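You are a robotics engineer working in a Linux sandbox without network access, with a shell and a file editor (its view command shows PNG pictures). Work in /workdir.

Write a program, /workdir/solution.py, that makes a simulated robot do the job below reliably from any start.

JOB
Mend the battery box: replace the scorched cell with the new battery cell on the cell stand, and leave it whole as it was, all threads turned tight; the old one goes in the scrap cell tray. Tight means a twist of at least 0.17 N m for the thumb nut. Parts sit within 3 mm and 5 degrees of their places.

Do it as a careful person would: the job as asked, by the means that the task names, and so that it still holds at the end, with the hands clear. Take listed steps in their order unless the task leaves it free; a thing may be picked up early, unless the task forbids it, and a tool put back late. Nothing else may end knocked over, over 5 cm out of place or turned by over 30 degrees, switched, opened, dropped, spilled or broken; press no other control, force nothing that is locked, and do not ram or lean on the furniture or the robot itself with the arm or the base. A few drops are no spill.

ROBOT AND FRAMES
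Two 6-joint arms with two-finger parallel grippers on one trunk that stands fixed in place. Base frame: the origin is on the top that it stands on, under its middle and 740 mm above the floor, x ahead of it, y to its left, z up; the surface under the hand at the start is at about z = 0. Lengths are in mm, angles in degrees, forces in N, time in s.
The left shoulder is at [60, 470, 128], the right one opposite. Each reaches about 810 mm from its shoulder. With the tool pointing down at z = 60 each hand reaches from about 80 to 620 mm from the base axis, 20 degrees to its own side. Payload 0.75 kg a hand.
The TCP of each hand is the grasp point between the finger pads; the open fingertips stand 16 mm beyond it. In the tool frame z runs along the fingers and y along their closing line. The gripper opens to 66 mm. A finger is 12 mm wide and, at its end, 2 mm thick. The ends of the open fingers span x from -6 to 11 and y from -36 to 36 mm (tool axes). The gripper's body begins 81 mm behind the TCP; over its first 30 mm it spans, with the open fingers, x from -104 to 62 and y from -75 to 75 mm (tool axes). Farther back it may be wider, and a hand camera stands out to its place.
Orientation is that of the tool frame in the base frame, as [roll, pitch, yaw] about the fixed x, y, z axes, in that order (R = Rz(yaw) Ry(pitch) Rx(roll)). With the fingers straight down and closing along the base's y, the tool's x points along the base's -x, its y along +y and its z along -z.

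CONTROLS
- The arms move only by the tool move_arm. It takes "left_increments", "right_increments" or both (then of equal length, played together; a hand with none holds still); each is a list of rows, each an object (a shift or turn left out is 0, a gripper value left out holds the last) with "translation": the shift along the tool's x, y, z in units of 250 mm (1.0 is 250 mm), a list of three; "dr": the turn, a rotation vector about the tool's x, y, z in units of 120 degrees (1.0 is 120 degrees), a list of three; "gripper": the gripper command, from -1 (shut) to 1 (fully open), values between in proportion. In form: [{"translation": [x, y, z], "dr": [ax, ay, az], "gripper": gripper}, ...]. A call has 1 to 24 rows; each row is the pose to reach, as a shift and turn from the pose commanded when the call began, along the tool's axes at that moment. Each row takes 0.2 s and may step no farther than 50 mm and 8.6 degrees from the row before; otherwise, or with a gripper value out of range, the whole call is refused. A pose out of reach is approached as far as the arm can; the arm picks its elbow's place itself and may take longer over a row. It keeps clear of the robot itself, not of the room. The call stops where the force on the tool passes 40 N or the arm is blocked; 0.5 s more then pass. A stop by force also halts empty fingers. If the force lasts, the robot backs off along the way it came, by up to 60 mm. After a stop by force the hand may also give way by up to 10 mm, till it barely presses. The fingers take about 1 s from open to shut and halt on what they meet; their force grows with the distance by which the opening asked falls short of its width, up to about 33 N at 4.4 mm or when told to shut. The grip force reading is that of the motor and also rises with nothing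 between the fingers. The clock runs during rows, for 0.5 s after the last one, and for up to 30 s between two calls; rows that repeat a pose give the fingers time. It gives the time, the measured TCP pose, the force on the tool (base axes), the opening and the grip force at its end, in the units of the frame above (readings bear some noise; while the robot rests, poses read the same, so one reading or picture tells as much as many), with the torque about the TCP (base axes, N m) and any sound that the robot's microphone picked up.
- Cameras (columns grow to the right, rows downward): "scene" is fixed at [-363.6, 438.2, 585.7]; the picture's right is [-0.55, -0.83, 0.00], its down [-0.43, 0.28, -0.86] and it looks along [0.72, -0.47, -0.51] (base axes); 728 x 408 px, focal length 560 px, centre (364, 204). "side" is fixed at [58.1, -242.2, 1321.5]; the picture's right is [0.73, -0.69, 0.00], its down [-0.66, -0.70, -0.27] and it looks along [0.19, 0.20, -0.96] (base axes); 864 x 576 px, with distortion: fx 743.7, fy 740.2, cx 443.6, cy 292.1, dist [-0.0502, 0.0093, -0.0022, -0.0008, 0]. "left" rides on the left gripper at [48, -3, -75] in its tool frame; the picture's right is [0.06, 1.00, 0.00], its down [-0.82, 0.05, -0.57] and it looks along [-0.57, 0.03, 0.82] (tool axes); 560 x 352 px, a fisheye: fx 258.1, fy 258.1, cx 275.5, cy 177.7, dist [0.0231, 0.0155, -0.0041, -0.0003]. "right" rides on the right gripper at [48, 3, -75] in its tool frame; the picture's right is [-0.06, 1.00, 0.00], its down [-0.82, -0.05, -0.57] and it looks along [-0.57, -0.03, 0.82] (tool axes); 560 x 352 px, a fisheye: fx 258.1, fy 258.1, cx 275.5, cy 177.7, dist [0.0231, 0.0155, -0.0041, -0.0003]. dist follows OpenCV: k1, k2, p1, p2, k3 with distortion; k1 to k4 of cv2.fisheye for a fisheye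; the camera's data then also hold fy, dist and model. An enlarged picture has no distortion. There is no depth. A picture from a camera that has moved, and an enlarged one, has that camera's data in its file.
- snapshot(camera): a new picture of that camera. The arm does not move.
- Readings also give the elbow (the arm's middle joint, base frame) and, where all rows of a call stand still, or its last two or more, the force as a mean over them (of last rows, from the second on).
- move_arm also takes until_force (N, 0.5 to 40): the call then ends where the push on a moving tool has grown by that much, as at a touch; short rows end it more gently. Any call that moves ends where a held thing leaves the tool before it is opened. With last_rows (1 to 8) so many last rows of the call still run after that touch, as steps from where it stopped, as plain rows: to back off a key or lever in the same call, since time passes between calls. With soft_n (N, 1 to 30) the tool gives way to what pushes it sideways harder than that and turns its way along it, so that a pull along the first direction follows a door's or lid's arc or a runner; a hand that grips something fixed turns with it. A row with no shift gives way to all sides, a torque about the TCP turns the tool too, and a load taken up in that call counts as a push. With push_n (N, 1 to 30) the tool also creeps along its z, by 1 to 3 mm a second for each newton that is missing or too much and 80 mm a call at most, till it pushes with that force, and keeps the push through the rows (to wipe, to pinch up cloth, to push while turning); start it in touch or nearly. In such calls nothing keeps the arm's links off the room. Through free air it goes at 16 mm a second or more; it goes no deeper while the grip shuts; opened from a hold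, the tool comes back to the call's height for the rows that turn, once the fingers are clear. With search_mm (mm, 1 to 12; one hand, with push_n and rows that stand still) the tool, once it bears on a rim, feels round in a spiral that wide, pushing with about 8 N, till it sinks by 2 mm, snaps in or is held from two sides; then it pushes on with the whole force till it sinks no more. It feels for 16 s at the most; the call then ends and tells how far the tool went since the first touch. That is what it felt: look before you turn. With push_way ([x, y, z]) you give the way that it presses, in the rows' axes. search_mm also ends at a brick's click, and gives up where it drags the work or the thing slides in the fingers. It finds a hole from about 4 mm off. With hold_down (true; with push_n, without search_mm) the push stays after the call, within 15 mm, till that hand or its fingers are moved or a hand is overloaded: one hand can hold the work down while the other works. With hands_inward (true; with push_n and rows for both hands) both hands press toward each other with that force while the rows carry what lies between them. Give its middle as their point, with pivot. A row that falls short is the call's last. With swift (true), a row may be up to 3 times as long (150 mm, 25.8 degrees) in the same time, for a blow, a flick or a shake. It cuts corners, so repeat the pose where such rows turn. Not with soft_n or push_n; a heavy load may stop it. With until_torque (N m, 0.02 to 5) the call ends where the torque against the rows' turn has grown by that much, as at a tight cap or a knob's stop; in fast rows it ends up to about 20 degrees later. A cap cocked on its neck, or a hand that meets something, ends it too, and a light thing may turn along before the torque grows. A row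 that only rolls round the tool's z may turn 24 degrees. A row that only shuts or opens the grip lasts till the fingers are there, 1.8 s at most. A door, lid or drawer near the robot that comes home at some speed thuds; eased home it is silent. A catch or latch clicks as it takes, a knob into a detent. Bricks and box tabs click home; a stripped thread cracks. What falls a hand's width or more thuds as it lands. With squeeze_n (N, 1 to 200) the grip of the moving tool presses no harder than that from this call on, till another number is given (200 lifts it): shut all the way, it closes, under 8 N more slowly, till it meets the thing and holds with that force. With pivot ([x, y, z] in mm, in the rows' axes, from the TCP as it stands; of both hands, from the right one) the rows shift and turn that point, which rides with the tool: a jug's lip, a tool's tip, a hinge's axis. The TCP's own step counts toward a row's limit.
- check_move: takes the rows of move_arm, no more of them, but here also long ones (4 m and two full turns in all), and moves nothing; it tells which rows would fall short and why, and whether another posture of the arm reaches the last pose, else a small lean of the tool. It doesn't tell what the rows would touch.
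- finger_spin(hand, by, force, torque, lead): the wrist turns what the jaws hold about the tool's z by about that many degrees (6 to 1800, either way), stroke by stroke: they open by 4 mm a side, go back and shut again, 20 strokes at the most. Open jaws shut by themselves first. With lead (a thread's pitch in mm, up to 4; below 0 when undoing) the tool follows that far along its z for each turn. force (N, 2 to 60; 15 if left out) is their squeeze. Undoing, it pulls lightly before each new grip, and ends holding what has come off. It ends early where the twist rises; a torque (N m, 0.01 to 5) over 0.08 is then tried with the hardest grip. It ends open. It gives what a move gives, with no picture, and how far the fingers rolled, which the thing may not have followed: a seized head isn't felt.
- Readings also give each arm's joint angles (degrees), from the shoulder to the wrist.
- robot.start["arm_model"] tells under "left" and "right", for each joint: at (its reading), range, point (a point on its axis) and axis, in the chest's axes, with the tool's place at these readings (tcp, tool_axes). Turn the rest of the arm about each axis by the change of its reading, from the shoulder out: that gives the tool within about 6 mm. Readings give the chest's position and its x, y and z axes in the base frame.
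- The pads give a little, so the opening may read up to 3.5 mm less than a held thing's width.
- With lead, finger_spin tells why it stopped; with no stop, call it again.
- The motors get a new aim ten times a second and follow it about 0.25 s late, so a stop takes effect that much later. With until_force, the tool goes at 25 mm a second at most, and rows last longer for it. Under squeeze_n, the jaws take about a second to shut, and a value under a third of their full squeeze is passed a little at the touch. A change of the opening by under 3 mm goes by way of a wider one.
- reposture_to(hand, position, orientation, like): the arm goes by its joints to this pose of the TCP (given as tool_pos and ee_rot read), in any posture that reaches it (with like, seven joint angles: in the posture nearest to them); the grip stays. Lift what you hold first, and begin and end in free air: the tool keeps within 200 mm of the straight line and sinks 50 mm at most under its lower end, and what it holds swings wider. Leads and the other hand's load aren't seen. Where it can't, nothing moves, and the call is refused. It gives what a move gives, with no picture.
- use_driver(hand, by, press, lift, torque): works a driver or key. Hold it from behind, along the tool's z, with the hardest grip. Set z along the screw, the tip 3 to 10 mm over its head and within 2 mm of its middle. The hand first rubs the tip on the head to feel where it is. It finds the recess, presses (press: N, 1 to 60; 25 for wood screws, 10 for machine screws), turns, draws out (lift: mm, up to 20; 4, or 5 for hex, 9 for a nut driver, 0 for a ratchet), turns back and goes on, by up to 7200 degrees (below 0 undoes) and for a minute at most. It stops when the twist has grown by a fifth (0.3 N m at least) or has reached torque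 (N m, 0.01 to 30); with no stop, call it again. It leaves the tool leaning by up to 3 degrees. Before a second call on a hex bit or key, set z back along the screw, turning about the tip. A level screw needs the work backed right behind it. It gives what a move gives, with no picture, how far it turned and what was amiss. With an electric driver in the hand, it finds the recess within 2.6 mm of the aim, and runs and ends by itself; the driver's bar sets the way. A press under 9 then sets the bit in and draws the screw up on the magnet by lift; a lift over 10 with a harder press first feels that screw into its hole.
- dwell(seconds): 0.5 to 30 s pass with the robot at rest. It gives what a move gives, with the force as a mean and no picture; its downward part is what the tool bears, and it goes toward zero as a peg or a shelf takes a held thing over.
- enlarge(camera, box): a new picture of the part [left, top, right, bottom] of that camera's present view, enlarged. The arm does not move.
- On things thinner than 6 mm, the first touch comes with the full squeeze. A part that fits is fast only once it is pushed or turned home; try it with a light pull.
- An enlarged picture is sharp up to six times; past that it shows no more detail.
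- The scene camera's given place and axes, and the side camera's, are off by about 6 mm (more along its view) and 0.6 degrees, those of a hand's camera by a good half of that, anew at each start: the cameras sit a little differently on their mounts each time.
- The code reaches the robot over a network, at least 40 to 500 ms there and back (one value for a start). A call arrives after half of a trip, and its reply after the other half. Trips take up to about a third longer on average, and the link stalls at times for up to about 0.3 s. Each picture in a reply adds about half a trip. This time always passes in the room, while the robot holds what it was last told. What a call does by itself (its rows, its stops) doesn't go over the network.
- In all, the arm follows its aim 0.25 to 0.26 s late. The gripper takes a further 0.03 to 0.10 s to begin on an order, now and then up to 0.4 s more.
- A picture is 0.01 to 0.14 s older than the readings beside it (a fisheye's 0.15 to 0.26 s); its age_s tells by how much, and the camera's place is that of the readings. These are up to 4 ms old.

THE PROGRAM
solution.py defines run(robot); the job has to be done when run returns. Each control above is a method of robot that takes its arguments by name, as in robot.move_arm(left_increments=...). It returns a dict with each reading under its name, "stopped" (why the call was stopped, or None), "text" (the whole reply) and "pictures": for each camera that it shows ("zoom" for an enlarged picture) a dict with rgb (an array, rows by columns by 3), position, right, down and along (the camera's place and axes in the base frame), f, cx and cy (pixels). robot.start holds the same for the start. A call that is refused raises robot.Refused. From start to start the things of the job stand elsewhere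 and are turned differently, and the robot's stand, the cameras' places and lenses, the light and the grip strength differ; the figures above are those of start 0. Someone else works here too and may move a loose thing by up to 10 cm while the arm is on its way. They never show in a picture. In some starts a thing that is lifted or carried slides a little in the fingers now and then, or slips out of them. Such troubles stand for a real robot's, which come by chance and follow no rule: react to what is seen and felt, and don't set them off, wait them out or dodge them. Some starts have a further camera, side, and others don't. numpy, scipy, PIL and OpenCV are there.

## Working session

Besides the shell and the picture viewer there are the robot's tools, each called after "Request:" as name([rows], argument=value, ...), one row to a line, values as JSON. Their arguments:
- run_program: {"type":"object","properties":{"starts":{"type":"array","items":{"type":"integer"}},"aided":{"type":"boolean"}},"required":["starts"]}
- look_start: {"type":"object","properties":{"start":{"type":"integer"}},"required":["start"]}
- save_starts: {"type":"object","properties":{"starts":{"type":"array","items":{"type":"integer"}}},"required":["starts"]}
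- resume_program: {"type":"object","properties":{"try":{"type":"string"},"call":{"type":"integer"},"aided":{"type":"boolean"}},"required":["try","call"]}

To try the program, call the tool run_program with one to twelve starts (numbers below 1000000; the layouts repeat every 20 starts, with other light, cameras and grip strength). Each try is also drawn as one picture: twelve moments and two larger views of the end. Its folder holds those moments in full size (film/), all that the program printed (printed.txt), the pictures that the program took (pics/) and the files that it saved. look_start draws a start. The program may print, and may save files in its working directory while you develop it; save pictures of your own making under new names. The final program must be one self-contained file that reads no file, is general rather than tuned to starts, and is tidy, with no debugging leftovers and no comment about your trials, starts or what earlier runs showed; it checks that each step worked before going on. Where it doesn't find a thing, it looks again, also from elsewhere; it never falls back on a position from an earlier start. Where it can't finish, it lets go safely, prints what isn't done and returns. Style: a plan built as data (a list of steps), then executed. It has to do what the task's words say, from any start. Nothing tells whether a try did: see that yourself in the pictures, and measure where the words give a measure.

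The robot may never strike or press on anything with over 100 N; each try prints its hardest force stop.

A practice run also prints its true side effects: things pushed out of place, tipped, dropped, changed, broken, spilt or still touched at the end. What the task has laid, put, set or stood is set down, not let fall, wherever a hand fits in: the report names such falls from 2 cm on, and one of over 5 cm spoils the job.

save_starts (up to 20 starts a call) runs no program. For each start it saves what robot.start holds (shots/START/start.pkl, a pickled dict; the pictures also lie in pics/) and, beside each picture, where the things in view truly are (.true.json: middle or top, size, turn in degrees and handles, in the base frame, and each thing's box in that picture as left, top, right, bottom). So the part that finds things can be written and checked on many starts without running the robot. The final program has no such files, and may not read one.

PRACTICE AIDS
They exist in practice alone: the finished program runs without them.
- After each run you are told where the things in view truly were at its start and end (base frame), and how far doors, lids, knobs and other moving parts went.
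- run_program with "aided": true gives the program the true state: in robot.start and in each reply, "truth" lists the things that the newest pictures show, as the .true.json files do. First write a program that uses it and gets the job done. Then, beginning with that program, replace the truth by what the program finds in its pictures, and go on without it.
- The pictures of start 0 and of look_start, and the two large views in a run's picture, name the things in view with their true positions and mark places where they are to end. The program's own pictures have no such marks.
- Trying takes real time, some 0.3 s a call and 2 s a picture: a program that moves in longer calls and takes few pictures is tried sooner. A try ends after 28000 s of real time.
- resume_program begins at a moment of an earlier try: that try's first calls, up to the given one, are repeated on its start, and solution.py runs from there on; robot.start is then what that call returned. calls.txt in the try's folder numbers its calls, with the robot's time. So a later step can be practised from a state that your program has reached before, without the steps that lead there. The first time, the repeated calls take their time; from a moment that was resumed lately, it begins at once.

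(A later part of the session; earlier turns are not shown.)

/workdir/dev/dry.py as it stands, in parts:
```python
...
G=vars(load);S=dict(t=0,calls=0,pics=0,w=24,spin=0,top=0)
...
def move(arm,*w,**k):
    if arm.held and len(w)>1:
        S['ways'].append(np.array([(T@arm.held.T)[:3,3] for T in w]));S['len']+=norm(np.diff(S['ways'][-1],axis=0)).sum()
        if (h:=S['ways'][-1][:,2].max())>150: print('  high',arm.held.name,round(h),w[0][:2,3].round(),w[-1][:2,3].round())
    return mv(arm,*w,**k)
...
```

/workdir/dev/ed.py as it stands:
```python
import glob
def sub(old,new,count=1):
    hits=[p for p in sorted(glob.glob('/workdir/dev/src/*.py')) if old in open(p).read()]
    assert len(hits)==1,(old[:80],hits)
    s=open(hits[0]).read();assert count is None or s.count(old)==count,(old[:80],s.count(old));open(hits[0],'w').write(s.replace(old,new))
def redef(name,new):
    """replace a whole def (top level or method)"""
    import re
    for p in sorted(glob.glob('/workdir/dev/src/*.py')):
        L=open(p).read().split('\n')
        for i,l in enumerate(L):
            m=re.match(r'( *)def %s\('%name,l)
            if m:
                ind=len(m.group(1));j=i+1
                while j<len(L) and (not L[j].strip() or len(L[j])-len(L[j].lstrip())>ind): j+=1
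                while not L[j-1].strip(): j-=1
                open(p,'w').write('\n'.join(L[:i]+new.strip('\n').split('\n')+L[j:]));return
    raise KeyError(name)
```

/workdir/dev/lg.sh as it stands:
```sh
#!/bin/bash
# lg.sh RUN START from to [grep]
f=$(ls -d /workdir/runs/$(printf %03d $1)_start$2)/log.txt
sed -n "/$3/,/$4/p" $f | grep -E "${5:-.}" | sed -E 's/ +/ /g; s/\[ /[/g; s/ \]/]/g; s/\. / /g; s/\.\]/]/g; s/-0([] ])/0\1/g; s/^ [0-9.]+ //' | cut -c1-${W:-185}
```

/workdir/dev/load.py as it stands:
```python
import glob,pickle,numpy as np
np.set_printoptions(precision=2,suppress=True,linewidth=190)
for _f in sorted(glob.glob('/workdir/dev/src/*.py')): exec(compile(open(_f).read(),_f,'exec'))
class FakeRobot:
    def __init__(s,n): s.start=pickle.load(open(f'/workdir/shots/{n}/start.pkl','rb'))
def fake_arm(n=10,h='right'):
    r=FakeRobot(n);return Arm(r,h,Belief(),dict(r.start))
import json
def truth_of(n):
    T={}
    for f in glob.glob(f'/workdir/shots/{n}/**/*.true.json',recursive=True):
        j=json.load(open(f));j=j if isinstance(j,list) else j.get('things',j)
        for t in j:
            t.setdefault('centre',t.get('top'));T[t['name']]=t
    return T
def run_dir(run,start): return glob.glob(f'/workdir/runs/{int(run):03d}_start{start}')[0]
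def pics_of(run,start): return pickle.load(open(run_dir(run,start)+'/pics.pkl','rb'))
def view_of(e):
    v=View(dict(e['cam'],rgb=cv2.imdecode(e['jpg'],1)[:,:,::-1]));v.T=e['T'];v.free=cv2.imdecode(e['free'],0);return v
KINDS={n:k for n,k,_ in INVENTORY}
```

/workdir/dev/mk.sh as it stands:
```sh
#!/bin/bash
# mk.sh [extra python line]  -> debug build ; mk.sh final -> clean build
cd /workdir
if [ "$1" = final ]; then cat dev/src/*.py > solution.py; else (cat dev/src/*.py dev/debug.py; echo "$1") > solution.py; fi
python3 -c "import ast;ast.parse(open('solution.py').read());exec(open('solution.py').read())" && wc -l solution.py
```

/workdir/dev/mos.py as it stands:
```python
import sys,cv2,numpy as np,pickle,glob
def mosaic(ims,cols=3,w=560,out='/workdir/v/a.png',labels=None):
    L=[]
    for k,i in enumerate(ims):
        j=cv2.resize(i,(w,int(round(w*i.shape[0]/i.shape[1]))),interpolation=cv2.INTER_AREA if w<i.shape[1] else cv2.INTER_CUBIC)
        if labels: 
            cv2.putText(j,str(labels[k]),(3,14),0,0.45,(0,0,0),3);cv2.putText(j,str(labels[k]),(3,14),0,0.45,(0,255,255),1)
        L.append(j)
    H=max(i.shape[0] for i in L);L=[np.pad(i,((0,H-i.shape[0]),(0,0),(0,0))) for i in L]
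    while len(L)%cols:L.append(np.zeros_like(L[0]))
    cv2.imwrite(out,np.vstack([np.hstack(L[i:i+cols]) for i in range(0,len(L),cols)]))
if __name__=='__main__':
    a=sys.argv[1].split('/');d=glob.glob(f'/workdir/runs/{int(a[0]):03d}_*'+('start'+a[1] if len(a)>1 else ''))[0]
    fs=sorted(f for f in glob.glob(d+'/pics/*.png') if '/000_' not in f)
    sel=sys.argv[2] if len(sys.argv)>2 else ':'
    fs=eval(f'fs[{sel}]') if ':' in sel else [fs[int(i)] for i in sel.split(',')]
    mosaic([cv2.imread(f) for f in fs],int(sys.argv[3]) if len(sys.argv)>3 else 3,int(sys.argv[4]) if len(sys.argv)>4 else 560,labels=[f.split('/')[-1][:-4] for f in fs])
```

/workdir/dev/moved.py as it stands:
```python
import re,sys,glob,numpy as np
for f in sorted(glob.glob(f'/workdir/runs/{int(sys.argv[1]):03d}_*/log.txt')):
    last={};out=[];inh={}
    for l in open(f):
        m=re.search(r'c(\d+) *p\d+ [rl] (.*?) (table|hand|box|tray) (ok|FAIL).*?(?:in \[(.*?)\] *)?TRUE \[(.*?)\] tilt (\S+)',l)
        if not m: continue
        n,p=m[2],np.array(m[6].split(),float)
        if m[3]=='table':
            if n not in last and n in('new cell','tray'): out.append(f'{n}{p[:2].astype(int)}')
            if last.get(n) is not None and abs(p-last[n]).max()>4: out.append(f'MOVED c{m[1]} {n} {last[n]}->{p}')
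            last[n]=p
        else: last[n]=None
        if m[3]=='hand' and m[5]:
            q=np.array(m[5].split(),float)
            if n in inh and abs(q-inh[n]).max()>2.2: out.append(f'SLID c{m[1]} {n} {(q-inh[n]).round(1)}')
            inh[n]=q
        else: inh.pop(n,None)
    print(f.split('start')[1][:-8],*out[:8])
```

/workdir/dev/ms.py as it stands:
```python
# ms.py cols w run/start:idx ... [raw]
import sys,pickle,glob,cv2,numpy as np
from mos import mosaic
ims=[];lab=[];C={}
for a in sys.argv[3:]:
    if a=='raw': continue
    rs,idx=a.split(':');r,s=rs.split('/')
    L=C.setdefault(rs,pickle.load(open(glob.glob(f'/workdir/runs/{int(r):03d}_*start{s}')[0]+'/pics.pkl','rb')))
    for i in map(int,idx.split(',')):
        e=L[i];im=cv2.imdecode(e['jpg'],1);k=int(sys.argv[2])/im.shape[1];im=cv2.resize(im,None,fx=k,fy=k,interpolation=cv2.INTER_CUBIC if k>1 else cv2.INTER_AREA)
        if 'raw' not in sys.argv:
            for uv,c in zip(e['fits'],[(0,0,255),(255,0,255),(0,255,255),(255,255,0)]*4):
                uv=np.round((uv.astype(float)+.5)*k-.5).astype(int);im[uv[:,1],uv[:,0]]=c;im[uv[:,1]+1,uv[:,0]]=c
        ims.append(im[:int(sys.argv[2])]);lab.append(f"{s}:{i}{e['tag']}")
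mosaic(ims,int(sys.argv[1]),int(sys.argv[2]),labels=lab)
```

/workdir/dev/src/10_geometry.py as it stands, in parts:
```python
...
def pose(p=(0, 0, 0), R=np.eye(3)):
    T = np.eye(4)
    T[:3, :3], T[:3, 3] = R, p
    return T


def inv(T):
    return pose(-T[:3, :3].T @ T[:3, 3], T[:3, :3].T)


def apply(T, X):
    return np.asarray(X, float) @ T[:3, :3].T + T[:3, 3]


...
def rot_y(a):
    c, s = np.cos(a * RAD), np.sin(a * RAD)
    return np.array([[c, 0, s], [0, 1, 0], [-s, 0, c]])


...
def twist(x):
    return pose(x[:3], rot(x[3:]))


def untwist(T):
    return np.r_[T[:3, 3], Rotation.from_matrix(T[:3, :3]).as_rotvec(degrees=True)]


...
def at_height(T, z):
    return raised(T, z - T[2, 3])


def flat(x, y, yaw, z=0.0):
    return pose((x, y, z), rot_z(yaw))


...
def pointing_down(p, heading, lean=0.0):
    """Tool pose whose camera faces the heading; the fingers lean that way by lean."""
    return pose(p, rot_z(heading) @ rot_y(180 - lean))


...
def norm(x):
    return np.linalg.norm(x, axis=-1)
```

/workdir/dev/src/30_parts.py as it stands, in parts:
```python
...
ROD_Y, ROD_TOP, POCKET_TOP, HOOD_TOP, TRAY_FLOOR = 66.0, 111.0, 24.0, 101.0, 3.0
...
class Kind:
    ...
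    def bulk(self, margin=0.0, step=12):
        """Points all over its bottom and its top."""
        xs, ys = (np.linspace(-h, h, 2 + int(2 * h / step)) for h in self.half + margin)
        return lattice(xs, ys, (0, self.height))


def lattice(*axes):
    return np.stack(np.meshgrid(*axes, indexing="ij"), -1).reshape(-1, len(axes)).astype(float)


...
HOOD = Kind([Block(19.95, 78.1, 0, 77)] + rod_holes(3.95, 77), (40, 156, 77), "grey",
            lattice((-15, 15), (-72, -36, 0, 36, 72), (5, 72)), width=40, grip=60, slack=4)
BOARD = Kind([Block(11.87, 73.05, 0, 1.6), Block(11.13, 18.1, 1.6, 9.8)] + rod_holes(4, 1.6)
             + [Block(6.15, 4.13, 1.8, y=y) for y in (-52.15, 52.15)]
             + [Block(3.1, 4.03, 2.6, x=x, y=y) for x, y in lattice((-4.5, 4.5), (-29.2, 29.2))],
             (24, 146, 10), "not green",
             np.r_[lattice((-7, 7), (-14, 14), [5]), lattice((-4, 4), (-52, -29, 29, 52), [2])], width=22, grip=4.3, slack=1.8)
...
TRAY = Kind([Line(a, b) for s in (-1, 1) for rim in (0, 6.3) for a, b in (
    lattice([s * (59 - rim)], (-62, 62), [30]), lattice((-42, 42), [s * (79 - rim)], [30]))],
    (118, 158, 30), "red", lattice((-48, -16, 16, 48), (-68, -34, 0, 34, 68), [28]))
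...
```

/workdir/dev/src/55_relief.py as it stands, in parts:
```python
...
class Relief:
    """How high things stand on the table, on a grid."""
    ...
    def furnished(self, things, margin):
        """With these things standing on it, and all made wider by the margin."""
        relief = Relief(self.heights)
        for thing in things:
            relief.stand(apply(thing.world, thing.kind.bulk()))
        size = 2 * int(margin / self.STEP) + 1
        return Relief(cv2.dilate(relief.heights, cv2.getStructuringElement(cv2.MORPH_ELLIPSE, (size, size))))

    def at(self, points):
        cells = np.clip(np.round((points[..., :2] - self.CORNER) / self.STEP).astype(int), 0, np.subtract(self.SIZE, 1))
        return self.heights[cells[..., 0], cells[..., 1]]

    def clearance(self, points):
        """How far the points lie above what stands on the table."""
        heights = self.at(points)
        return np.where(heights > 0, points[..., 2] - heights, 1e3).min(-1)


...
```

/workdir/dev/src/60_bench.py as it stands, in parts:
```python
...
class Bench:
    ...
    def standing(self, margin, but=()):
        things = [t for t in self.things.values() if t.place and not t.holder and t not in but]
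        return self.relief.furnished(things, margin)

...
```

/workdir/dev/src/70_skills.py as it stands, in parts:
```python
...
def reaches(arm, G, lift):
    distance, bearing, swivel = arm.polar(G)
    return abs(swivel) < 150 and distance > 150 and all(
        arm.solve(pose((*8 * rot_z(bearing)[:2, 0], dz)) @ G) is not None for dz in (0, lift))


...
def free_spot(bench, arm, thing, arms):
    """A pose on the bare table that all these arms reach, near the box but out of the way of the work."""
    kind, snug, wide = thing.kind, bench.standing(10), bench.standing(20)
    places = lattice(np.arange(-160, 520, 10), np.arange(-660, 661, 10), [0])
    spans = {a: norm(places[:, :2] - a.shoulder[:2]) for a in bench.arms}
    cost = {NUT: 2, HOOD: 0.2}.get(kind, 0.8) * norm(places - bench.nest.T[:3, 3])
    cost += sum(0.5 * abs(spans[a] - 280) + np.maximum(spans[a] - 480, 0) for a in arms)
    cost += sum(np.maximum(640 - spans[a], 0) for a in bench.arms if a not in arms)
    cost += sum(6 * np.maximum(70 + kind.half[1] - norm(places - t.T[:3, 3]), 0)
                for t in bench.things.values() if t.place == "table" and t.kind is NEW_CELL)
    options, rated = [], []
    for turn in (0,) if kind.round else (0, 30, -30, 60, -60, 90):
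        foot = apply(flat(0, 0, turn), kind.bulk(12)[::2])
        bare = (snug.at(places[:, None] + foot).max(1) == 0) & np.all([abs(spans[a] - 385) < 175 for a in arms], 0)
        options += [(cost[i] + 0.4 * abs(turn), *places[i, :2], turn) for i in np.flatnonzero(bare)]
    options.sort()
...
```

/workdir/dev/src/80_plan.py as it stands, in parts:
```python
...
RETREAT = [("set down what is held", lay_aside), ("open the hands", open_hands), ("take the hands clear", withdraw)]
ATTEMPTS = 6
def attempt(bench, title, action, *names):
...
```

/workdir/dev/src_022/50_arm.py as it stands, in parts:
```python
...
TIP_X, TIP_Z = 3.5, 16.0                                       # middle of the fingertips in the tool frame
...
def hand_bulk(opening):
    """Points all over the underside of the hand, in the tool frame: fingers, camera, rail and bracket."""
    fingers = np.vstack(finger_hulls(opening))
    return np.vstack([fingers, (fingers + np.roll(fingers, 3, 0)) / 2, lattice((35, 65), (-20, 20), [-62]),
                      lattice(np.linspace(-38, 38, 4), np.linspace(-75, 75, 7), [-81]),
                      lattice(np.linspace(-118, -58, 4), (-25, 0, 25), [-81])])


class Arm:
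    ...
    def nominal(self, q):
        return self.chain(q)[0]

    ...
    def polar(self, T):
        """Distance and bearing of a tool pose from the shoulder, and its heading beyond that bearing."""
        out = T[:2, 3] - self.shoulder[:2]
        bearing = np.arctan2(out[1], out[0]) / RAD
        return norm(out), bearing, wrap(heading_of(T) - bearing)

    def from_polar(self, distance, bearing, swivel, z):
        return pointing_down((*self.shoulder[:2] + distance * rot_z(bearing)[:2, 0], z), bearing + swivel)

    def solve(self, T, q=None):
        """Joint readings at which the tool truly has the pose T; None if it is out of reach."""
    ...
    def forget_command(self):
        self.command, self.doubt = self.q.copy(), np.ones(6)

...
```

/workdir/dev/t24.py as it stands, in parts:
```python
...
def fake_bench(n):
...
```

View /workdir/v/a.png

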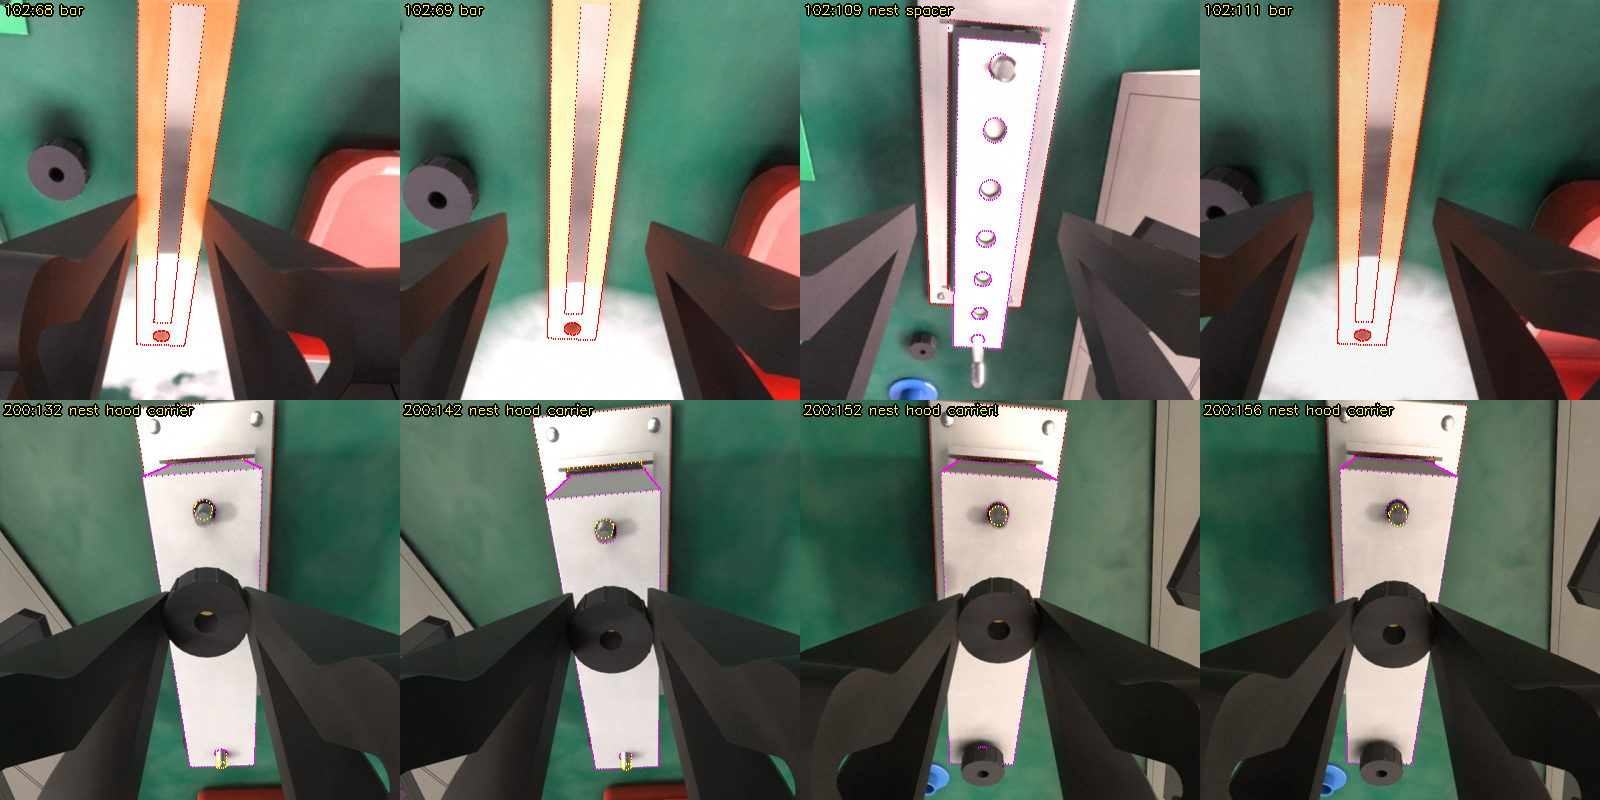

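```bash
cd /workdir/dev && python3 moved.py 24 | sed -E 's/tray\[[^]]*\] new cell\[[^]]*\]//' | cut -c1-260; W=200 ./lg.sh 24 218 "== put back the board" "take_hold" "p[0-9]+|find|TROUBLE" | cut -c1-170; python3 - <<'EOF'
from load import *
s=FakeRobot(0).start
print([ (j['range']) for j in s['arm_model']['right']['joints']] if 'joints' in s['arm_model']['right'] else s['arm_model']['right'])
EOF
python3 ms.py 3 520 24/211:103,104 24/211:2 raw
```

```text
102 
117 
200 
201 
203 
204  MOVED c702 hood [ -19. -204.   39.]->[   2. -152.   39.] SLID c737 hood [-4.3 -0.3 -2.9]
207 
209 
211  MOVED c612 bar [ 264. -379.    4.]->[ 209. -445.    4.]
216 
218  SLID c517 spacer [0.6 0.  2.3] MOVED c616 board [267. 236.   5.]->[355. 220.   5.] SLID c702 hood [ 0.9 -0.1  3.7]
219 
c604 p105 l board table ok 0.86 n568 [0.2 -0.5 -0.3 0 -0.1 -0.1] at [260 249.8 0] tilt 0.1 TRUE [267 236 5] tilt 0 yaw -90.0 d [-1 -0.7 0]
c616 p106 l board table FAIL 0.07/0.08 n589 [1.6 -0.6 0 0 0 -1.4] at [260 249.8 0] tilt 0.1 TRUE [355 220 5] tilt 0 yaw -96.0 d [-89 15.3 0]
c616 TROUBLE the board is not seen where it should be
c616 > find board
c620 > find_in board
c620 search p107 [(0.92, [348.0, 234.0], -7, 0), (0.8, [352.0, 258.0], -7, 0), (0.61, [388.0, 242.0], 7, 0)]
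c620 search p107 [(0.8, [348.0, 238.0], -7, 9), (0.78, [344.0, 258.0], 0, 9), (0.67, [364.0, 242.0], -60, 9)]
c620 search p107 [(0.73, [268.0, 146.0], -60, 20), (0.73, [336.0, 242.0], 7, 20), (0.73, [340.0, 266.0], 15, 20)]
c620 search p107 [(0.83, [348.0, 234.0], 172, 20), (0.82, [348.0, 238.0], -7, 20), (0.8, [352.0, 258.0], 172, 20)]
c623 search p108 [(0.83, [349.0, 234.0], -7, 0), (0.58, [353.0, 254.0], -7, 0), (0.56, [369.0, 238.0], -60, 0)]
c623 search p108 [(0.84, [345.0, 238.0], 0, 9), (0.72, [345.0, 258.0], 0, 9), (0.64, [373.0, 246.0], -45, 9)]
c623 search p108 [(0.73, [337.0, 242.0], 7, 20), (0.67, [365.0, 250.0], -38, 20), (0.61, [373.0, 258.0], 98, 20)]
c623 search p108 [(0.88, [345.0, 234.0], -7, 20), (0.83, [349.0, 234.0], 172, 20), (0.64, [353.0, 258.0], 0, 20)]
c625 p109 l board table ok 0.79/0.79 n629 [-0.4 0.3 -0.7 0.1 0.1 0.1] at [348.3 234.2 0] tilt 0.0 TRUE [355 220 5] tilt 0 yaw -96.0 d [-0.8 -0.4 0]
1010.9 c630 p110 l board table ok 0.86 n562 [-0.2 -0.4 -0.4 0 0.1 -0.1] at [348.3 234.3 0] tilt 0.0 TRUE [355 220 5] tilt 0 yaw -96.0 d [-0.8 -0.2 0]
1023.6 c641 p111 l board table ok 0.78/0.78 n555 [0.1 -0.2 -0.7 -0.1 0 0.1] at [348.2 234.2 0] tilt 0.0 TRUE [355 220 5] tilt 0 yaw -96.0 d [-0.8 -0.3 0]
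{'at': [50.66, 9.4, 0.0, 75.24, 0.07, 96.6, 50.27], 'range': [[-175.0, 175.0], [-104.0, 70.0], [0.0, 0.0], [2.0, 178.0], [-175.0, 175.0], [-105.0, 126.0], [-175.0, 175.0]], 'point': [[60.0, -470.0, -48.0], [60.0, -470.0, 0.0], [60.0, -470.0, 0.0], [128.3, -386.7, 286.3], [254.5, -232.7, 305.0], [317.6, -155.7, 314.3], [316.1, -157.3, 209.6]], 'axis': [[0.0, 0.0, 1.0], [-0.7734, 0.6339, 0.0], [0.0, 0.0, 0.0], [-0.7734, 0.6339, 0.0], [0.6311, 0.7701, 0.0934], [-0.7735, 0.6338, 0.0013], [-0.0147, -0.0159, -0.9998]], 'slides': [False, False, False, False, False, False, False], 'tcp': [314.8, -158.8, 114.6], 'tool_axes': [[-0.9999, -0.0061, 0.014], [-0.0063, 0.9999, -0.0158], [-0.0139, -0.0159, -0.9998]]}
```

View /workdir/v/a.png

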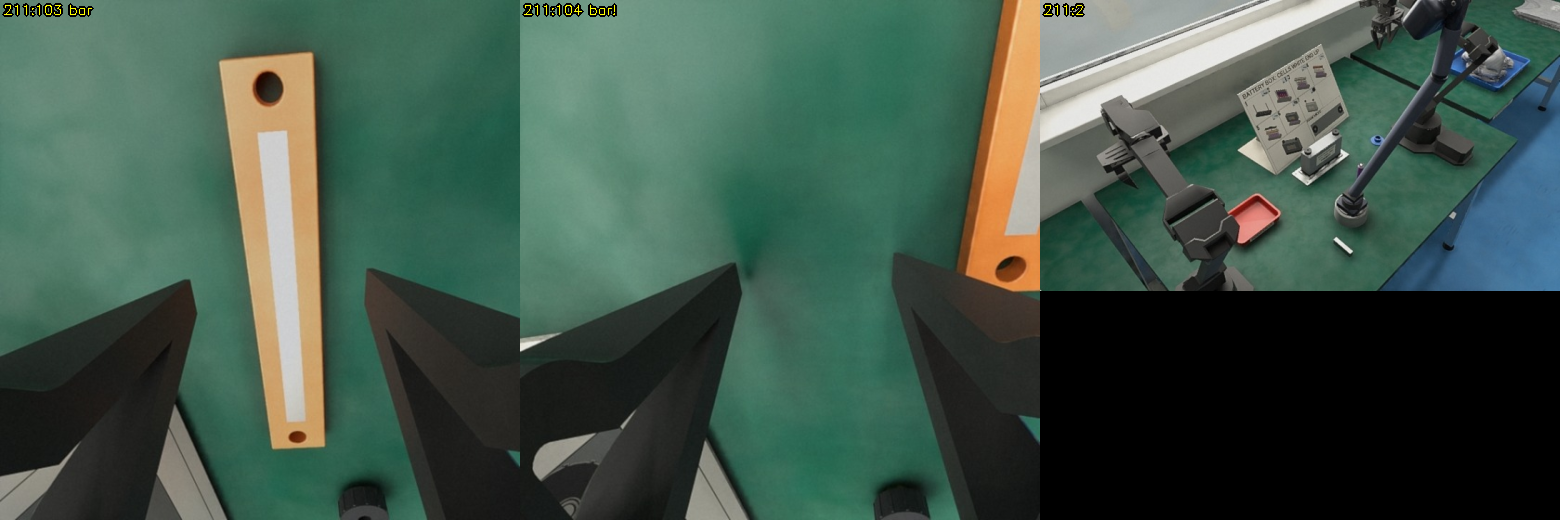

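```bash
cd /workdir/dev && cat > x_reach.py <<'EOF'
def _reach(bench):
    arm=bench.arms[0];arm.move(arm.from_polar(260,20,0,150));out=open('reach.txt','w');seen=set()
    for z in(20,80):
      for s in(-160,-120,-90,-45,0,45,90,120,160):
        here=inv(arm.nominal(arm.command));D=[260,200,180,165,150,140,130,120,110,100,90]
        rows=[untwist(here@arm.from_polar(d,20,s,z)) for d in D]
        r=bench.robot.check_move(right_increments=[{"translation":list(x[:3]/250),"dr":list(x[3:]/120)} for x in rows])
        print(z,s,r['text'],file=out)
    for d,s,l,z in((400,90,53,20),(400,-90,53,20),(300,90,53,20),(400,120,53,20),(400,0,-37,20),(400,90,-37,20),(300,-90,-37,20),(300,130,-37,20)):
        rows=[untwist(here@arm.from_polar(d,20,s,h)@pose(R=rot_y(-k))) for k,h in((0,100),(l/2,100),(l,100),(l,z))]
        r=bench.robot.check_move(right_increments=[{"translation":list(x[:3]/250),"dr":list(x[3:]/120)} for x in rows])
        print(d,s,l,arm.solve(inv(here)@twist(rows[-1])),r['text'],file=out)
    out.close()
PLAN=PLAN[:1]+[('reach',_reach)];RETREAT=[];ATTEMPTS=1
EOF
./mk.sh "$(cat x_reach.py)"
```

```text
1784 solution.py
```

Request:
run_program(starts=[2], aided=true)

```text
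start 2: the program ran to its end; ended at 19 s after 31 calls; force stops 0; side effects: none; picture: runs/025_start2/film.png
truly, at the start (base frame, mm): battery cell middle [178.0, -207.0, 33.0], turned -66.0 degrees; battery hood middle [310.0, 10.0, 63.0], turned -90.0 degrees; thumb nut middle [310.0, 76.0, 109.0], turned -90.0 degrees; thumb nut middle [310.0, -56.0, 109.0], turned -90.0 degrees; scrap cell tray top [290.0, 340.0, 3.0], turned -90.0 degrees; battery box leaflet middle [499.0, -125.0, 133.0], turned -84.0 degrees; cell carrier middle [310.0, 10.0, 60.0], turned -90.0 degrees; scrap cell tray middle [290.0, 340.0, 15.0], turned -90.0 degrees; cell stand middle [250.0, -230.0, 9.0], turned -90.0 degrees; steel weight middle [35.0, 210.0, 10.0], turned -92.0 degrees
truly, at the end (base frame, mm): battery cell middle [178.0, -207.0, 33.0], turned -66.0 degrees; battery hood middle [310.0, 10.0, 63.0], turned -90.0 degrees; thumb nut middle [310.0, 76.0, 109.0], turned -90.0 degrees; thumb nut middle [310.0, -56.0, 109.0], turned -90.0 degrees; scrap cell tray top [290.0, 340.0, 3.0], turned -90.0 degrees; cell stand middle [250.0, -230.0, 9.0], turned -90.0 degrees; battery box leaflet middle [499.0, -125.0, 133.0], turned -84.0 degrees; scrap cell tray middle [290.0, 340.0, 15.0], turned -90.0 degrees; cell carrier middle [310.0, 10.0, 60.0], turned -90.0 degrees; steel weight middle [35.0, 210.0, 10.0], turned -92.0 degrees
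Done: the cell is replaced, the box closed and both nuts are tight.
t 13.9 calls 31 pics 2
```

```bash
cd /workdir/runs/025_start2 && head -c 900 reach.txt; echo; echo ......; cut -c1-170 reach.txt | grep -E "^[0-9]"
```

```text
20 -160 right hand would fall short: row 6, 7, 8, 9, 10, 11 (row 6: the arm would meet the robot's body; short by 11.0 mm and 0.0 degrees; no clear posture reaches the last pose from here)
20 -120 right hand would fall short: row 4, 5, 6, 7, 8, 9, 10, 11 (row 4: the arm would meet the robot's body; short by 14.0 mm and 0.0 degrees; no clear posture reaches the last pose from here)
20 -90 right hand would fall short: row 4, 5, 6, 7, 8, 9, 10, 11 (row 4: the arm would meet the robot's body; short by 8.0 mm and 0.0 degrees; no clear posture reaches the last pose from here)
20 -45 right hand would fall short: row 5, 6, 7, 8, 9, 10, 11 (row 5: the arm would meet the robot's body; short by 17.0 mm and 0.0 degrees; no clear posture reaches the last pose from here)
20 0 right hand would fall short: row 7, 8, 9, 10, 11 (row 7: the arm would meet the robot's body; short by 4.0 mm and 0.0 degrees; 
......
20 -160 right hand would fall short: row 6, 7, 8, 9, 10, 11 (row 6: the arm would meet the robot's body; short by 11.0 mm and 0.0 degrees; no clear posture reaches the la
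20 -120 right hand would fall short: row 4, 5, 6, 7, 8, 9, 10, 11 (row 4: the arm would meet the robot's body; short by 14.0 mm and 0.0 degrees; no clear posture reaches 
20 -90 right hand would fall short: row 4, 5, 6, 7, 8, 9, 10, 11 (row 4: the arm would meet the robot's body; short by 8.0 mm and 0.0 degrees; no clear posture reaches th
20 -45 right hand would fall short: row 5, 6, 7, 8, 9, 10, 11 (row 5: the arm would meet the robot's body; short by 17.0 mm and 0.0 degrees; no clear posture reaches the 
20 0 right hand would fall short: row 7, 8, 9, 10, 11 (row 7: the arm would meet the robot's body; short by 4.0 mm and 0.0 degrees; no clear posture reaches the last pose
20 45 right hand would fall short: row 4, 5, 6, 7, 8, 9, 10, 11 (row 4: the arm would meet the robot's body; short by 8.0 mm and 0.0 degrees; no clear posture reaches the
20 90 right hand would fall short: row 4, 5, 6, 7, 8, 9, 10, 11 (row 4: the arm would meet the robot's body; short by 8.0 mm and 0.0 degrees; no clear posture reaches the
20 120 right hand would fall short: row 4, 5, 6, 7, 8, 9, 10, 11 (row 4: the arm would meet the robot's body; short by 13.0 mm and 0.0 degrees; no clear posture reaches t
20 160 right hand would fall short: row 5, 6, 7, 8, 9, 10, 11 (row 5: the arm would meet the robot's body; short by 5.0 mm and 0.0 degrees; no clear posture reaches the l
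80 -160 right hand would fall short: row 8, 9, 10, 11 (row 8: the arm would meet the robot's body; short by 11.0 mm and 0.0 degrees; no clear posture reaches the last pos
80 -120 right hand would fall short: row 5, 6, 7, 8, 9, 10, 11 (row 5: the arm would meet the robot's body; short by 3.0 mm and 0.0 degrees; no clear posture reaches the 
80 -90 right hand would fall short: row 5, 6, 7, 8, 9, 10, 11 (row 5: the arm would meet the robot's body; short by 5.0 mm and 0.0 degrees; no clear posture reaches the l
80 -45 right hand would fall short: row 6, 7, 8, 9, 10, 11 (row 6: the arm would meet the robot's body; short by 5.0 mm and 0.0 degrees; no clear posture reaches the last
80 0 right hand would fall short: row 9, 10, 11 (row 9: the arm would meet the robot's body; short by 11.0 mm and 0.0 degrees; no clear posture reaches the last pose from
80 45 right hand would fall short: row 6, 7, 8, 9, 10, 11 (row 6: the arm would meet the robot's body; short by 10.0 mm and 0.0 degrees; no clear posture reaches the last
80 90 right hand would fall short: row 5, 6, 7, 8, 9, 10, 11 (row 5: the arm would meet the robot's body; short by 5.0 mm and 0.0 degrees; no clear posture reaches the la
80 120 right hand would fall short: row 6, 7, 8, 9, 10, 11 (row 6: the arm would meet the robot's body; short by 9.0 mm and 0.0 degrees; no clear posture reaches the last
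80 160 right hand would fall short: row 9, 10, 11 (row 9: the arm would meet the robot's body; short by 11.0 mm and 0.0 degrees; no clear posture reaches the last pose fr
400 90 53 [  -1.8   32.9  100.7   49.2   78.4 -136.6] every row is in reach
400 -90 53 [ 41.8  32.9 100.7 -49.2  78.4 136.6] every row is in reach
300 90 53 [  -8.    21.6  123.    47.1   74.1 -147.9] every row is in reach
400 120 53 [   3.9   43.2   80.3   34.1   98.5 -144.2] every row is in reach
400 0 -37 [ 20.  43.  72.   0. 102.   0.] every row is in reach
400 90 -37 [ 36.7  26.2 103.3 -38.4  68.  -52.8] every row is in reach
300 -90 -37 [ -1.9  13.2 125.9  38.9  62.8  43.1] every row is in reach
300 130 -37 [ 42.5   1.8 143.3 -61.8  40.6 -56.8] every row is in reach
```

```bash
cd /workdir/dev
cat > mc.py <<'EOF'
# how often a moved part could not be gripped
from dry import *
import collections
rng=np.random.default_rng(0);C=collections.defaultdict(collections.Counter);pk=G['pick'];MARGIN=10
def least(s,z): return np.interp(abs(s),[0,45,120,160],[134,171,179,153])-20*min((z-20)/60,1)
def why(b,t,T,R,shift=0,lean=0,gape=20):
    out='far'
    for a in b.arms:
      for turn in(0,180):
        Gp=T@flat(0,shift,turn)@pointing_down((0,0,t.kind.grip),90*a.side,lean)@pose((-TIP_X,0,-TIP_Z));d,_,s=a.polar(Gp@pose((0,0,-100)))
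        if d>590 or abs(s)>150: continue
        H=apply(Gp,hand_bulk(t.kind.width+gape))
        w='shoulder' if d<least(s,Gp[2,3]) else 'fixed' if R[0].clearance(H)<0 else 'box' if R[1].clearance(H)<0 else 'loose' if R[2].clearance(H)<0 else 'ok'
        out=min(out,w,key=['ok','loose','box','fixed','shoulder','far'].index)
    return out
def pick(b,a,t):
    if t.place=='table' and not t.kind.round:
        Z=Relief(np.zeros(Relief.SIZE));o=[x for x in b.things.values() if x.place and x is not t]
        fx=Relief(b.relief.heights*(norm(np.abs(lattice(*(c+10*np.arange(k) for c,k in zip(Relief.CORNER,Relief.SIZE)))-(60,0))-(0,470))>135).reshape(Relief.SIZE))
        R=[fx,Z.furnished([x for x in o if x.place!='table' or x.kind is TRAY],0),Z.furnished([x for x in o if x.place=='table'],0)];A=b.standing(MARGIN,[t]);n=0
        for _ in range(600):
            r,an=rng.uniform(50,100),rng.uniform(0,7);T=pose((r*np.cos(an),r*np.sin(an),0))@t.T@flat(0,0,rng.uniform(-8,8))
            if A.at(apply(T,t.kind.bulk())).max()>0: continue
            w=why(b,t,T,R);C['plain'][w]+=1;C[t.name][w]+=1;C[S['n']][w]+=1
            if w!='ok': w=why(b,t,T,R,gape=8)
            C['gape'][w]+=1;m=10 if t.kind is BOARD else 25 if t.kind is HOOD else 50
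            if w!='ok' and any(why(b,t,T,R,s*m,0,8)=='ok' for s in(-1,1)): w='ok'
            C['shift'][w]+=1
            if w!='ok' and any(why(b,t,T,R,s*m,l,8)=='ok' for s in(-1,0,1) for l in(-25,25)): w='ok'
            C['lean'][w]+=1;n+=1
            if n==40: break
    return pk(b,a,t)
G['pick']=pick;L=[]
for n in map(int,sys.argv[1].split(',')):
    S.update(t=0,calls=0,pics=0,spin=0,top=0,ways=[],len=0,n=n);b=fake_bench(n);b.robot.Refused=Refused
    for nm in('left nut','right nut'): b.things[nm].T=at_height(b.things[nm].T,HOOD_TOP)
    for a in b.arms: a.forget_command()
    G['ATTEMPTS']=1
    if not all(attempt(b,*step) for step in PLAN[5:18]): print(n,'FAILED')
    L.append(S['len'])
pickle.dump((dict(C),L),open('/tmp/mc%s.pkl'%sys.argv[1][:1],'wb'))
EOF
cat > mc.sh <<'EOF'
cd /workdir/dev; python3 mc.py 0,2,4,6,8,10,12,14,16,18 & python3 mc.py 1,3,5,7,9,11,13,15,17,19; wait
python3 - <<'E'
import pickle,collections
C=collections.defaultdict(collections.Counter);L=[]
for k in '01':
    c,l=pickle.load(open(f'/tmp/mc{k}.pkl','rb'));L+=l
    for n,v in c.items(): C[n]+=v
for n,v in C.items():
    if isinstance(n,str): print(n,{k:round(100*x/sum(v.values()),1) for k,x in v.most_common()})
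print({n:round(100-100*C[n]['ok']/sum(C[n].values())) for n in range(20) if C[n]},'len',sum(L)/len(L))
E
EOF
chmod +x mc.sh; time ./mc.sh | grep -v high
```

```text
plain {'ok': 80.3, 'fixed': 14.0, 'loose': 3.3, 'box': 1.7, 'shoulder': 0.7}
spacer {'ok': 83.7, 'fixed': 11.6, 'loose': 3.6, 'box': 1.0, 'shoulder': 0.1}
gape {'ok': 81.0, 'fixed': 13.9, 'loose': 2.7, 'box': 1.6, 'shoulder': 0.7}
shift {'ok': 88.3, 'fixed': 8.2, 'loose': 2.1, 'box': 1.3, 'shoulder': 0.1}
lean {'ok': 94.5, 'fixed': 3.2, 'loose': 1.7, 'box': 0.5}
bar {'ok': 78.9, 'fixed': 16.0, 'shoulder': 2.4, 'box': 1.5, 'loose': 1.1}
board {'ok': 65.6, 'fixed': 21.1, 'loose': 8.5, 'box': 4.4, 'shoulder': 0.4}
hood {'ok': 92.6, 'fixed': 7.4}
{0: 27, 1: 1, 2: 12, 3: 4, 4: 36, 5: 27, 6: 6, 7: 6, 8: 23, 9: 29, 10: 11, 11: 24, 12: 21, 13: 8, 14: 38, 15: 19, 16: 27, 17: 47, 18: 12, 19: 16} len 3758.8076787834398
real	4m14.373s
user	7m54.726s
sys	0m1.025s
```

```bash
cd /workdir/dev && cat > /tmp/e.py <<'EOF'
from ed import *
sub('''    cost += sum(0.5 * abs(spans[a] - 280) + np.maximum(spans[a] - 480, 0) for a in arms)
''','''    cost += sum(np.interp(spans[a], (210, 280, 480, 560), (200, 0, 80, 220)) for a in arms)
    cost += 2 * np.maximum(2.4 * kind.half[1] - snug.room(places, kind.grip + 60), 0)
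''')
sub('''    def at(self, points):
''','''    def room(self, points, height):
        """How far the points lie from all that is higher than this."""
        return Relief(self.STEP * cv2.distanceTransform(np.uint8(self.heights <= height), cv2.DIST_L2, 5)).at(points)

    def at(self, points):
''')
sub('''    return abs(swivel) < 150 and distance > 150 and all(''','''    return abs(swivel) < 150 and distance > min(140 + abs(swivel), 180) - max(G[2, 3] - 20, 0) / 3 and all(''')
EOF
PYTHONPATH=. python3 /tmp/e.py; ./mc.sh | grep -v high; python3 dry.py 0,4,5,8,9,14,16,17,11 | grep -v True
```

```text
plain {'ok': 81.7, 'fixed': 13.7, 'box': 2.9, 'loose': 1.4, 'shoulder': 0.3}
spacer {'ok': 89.1, 'fixed': 6.8, 'loose': 2.3, 'shoulder': 1.2, 'box': 0.5}
gape {'ok': 82.2, 'fixed': 13.6, 'box': 2.8, 'loose': 1.1, 'shoulder': 0.3}
shift {'ok': 89.7, 'fixed': 7.8, 'box': 1.7, 'loose': 0.8}
lean {'ok': 94.3, 'fixed': 4.8, 'loose': 0.6, 'box': 0.3}
bar {'ok': 73.4, 'fixed': 19.3, 'box': 5.8, 'loose': 1.5}
board {'ok': 73.0, 'fixed': 20.2, 'box': 5.1, 'loose': 1.7}
hood {'ok': 91.4, 'fixed': 8.6}
{0: 13, 1: 18, 2: 1, 3: 18, 4: 21, 5: 22, 6: 28, 7: 4, 8: 14, 9: 19, 10: 9, 11: 7, 12: 29, 13: 5, 14: 26, 15: 14, 16: 31, 17: 41, 18: 18, 19: 22} len 4136.665869107591
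  high bar 213 [ 171. -105.] [ 410. -607.]
  high spacer 213 [ 172. -108.] [ 320. -567.]
  high spacer 219 [ 300. -546.] [ 111. -121.]
  high bar 213 [ 402. -587.] [ 118. -121.]
  high spacer 250 [ 220. -111.] [ 260. -587.]
  high spacer 245 [ 257. -571.] [ 161. -121.]
  high spacer 194 [126. -57.] [ 308. -537.]
  high spacer 194 [ 301. -523.] [ 61. -71.]
  high spacer 196 [ 219. -106.] [ 432. -567.]
  high spacer 196 [ 421. -549.] [ 161. -121.]
  high spacer 245 [ 218. -106.] [ 430. -587.]
  high spacer 245 [ 420. -567.] [ 161. -121.]
  high spacer 194 [ 428. -519.] [ 161. -121.]
  high bar 160 [ 370. -530.] [ 168. -121.]
  high board 159 [ 322. -531.] [ 168. -121.]
```

View /workdir/v/a.png

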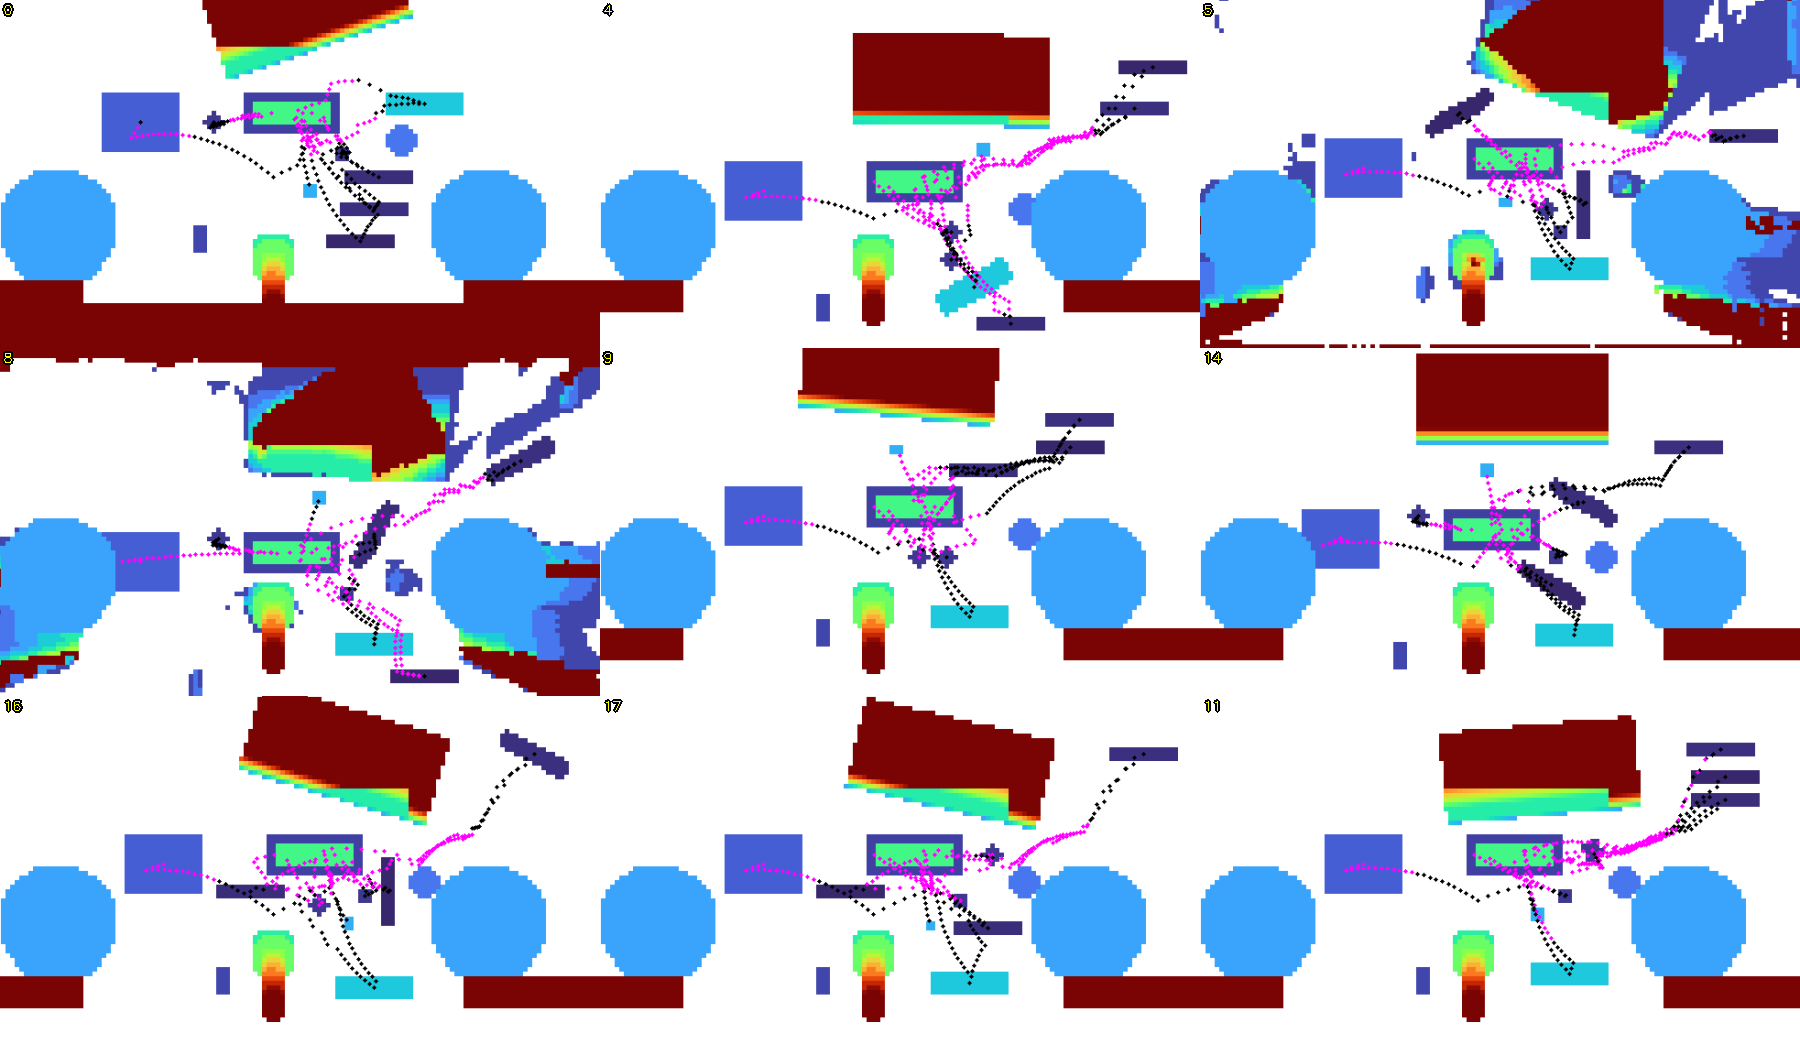

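```bash
cd /workdir/dev && python3 - <<'EOF'
s=open('mc.py').read()
a=s.index("        fx=Relief(");e=s.index("        R=[fx")
s=s[:a]+"""        P=lattice(*(c+10*np.arange(k) for c,k in zip(Relief.CORNER,Relief.SIZE)),[0]);l=truth_of(S['n'])['battery box leaflet'];Q=apply(inv(flat(*l['centre'][:2],l['yaw']+90)),P)
        fx=Relief(np.maximum(np.where((abs(Q[:,0])<92)&(abs(Q[:,1])<205),np.minimum(280,10+(Q[:,0]+92)*2.8),0),b.relief.heights.ravel()*(abs(P[:,1])<45)*(P[:,0]<45)*(P[:,0]>-100)).reshape(Relief.SIZE))
"""+s[e:]
open('mc.py','w').write(s)
EOF
./mc.sh | grep -v high; sed -i 's/cost += 2 \* np.maximum(2.4/cost += 0 * np.maximum(2.4/' src/70_skills.py;  ./mc.sh | grep -v high
```

```text
plain {'ok': 87.9, 'fixed': 7.4, 'box': 3.0, 'loose': 1.4, 'shoulder': 0.3}
spacer {'ok': 93.3, 'fixed': 2.7, 'loose': 2.3, 'shoulder': 1.2, 'box': 0.5}
gape {'ok': 88.3, 'fixed': 7.3, 'box': 3.0, 'loose': 1.1, 'shoulder': 0.3}
shift {'ok': 95.2, 'fixed': 2.3, 'box': 1.6, 'loose': 0.8}
lean {'ok': 98.8, 'loose': 0.6, 'fixed': 0.4, 'box': 0.2}
bar {'ok': 79.3, 'fixed': 12.9, 'box': 6.3, 'loose': 1.5}
board {'ok': 82.8, 'fixed': 10.4, 'box': 5.1, 'loose': 1.7}
hood {'ok': 96.4, 'fixed': 3.6}
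{0: 9, 1: 8, 2: 1, 3: 16, 4: 0, 5: 19, 6: 19, 7: 4, 8: 7, 9: 9, 10: 3, 11: 3, 12: 20, 13: 2, 14: 16, 15: 7, 16: 22, 17: 36, 18: 18, 19: 18} len 4136.665869107591
plain {'ok': 86.3, 'fixed': 5.6, 'box': 4.2, 'loose': 3.4, 'shoulder': 0.4}
spacer {'ok': 87.2, 'loose': 6.6, 'fixed': 5.1, 'box': 1.0}
gape {'ok': 86.9, 'fixed': 5.6, 'box': 4.2, 'loose': 2.9, 'shoulder': 0.4}
shift {'ok': 92.1, 'box': 3.0, 'fixed': 2.7, 'loose': 1.9, 'shoulder': 0.3}
lean {'ok': 96.2, 'loose': 1.5, 'fixed': 1.3, 'box': 1.0}
bar {'ok': 89.0, 'fixed': 5.1, 'box': 4.4, 'loose': 1.0, 'shoulder': 0.5}
board {'ok': 73.1, 'box': 11.8, 'fixed': 7.7, 'loose': 6.0, 'shoulder': 1.3}
hood {'ok': 95.5, 'fixed': 4.5}
{0: 15, 1: 1, 2: 12, 3: 10, 4: 31, 5: 27, 6: 11, 7: 5, 8: 12, 9: 12, 10: 14, 11: 16, 12: 11, 13: 4, 14: 18, 15: 8, 16: 26, 17: 23, 18: 11, 19: 9} len 3721.2308828945215
```

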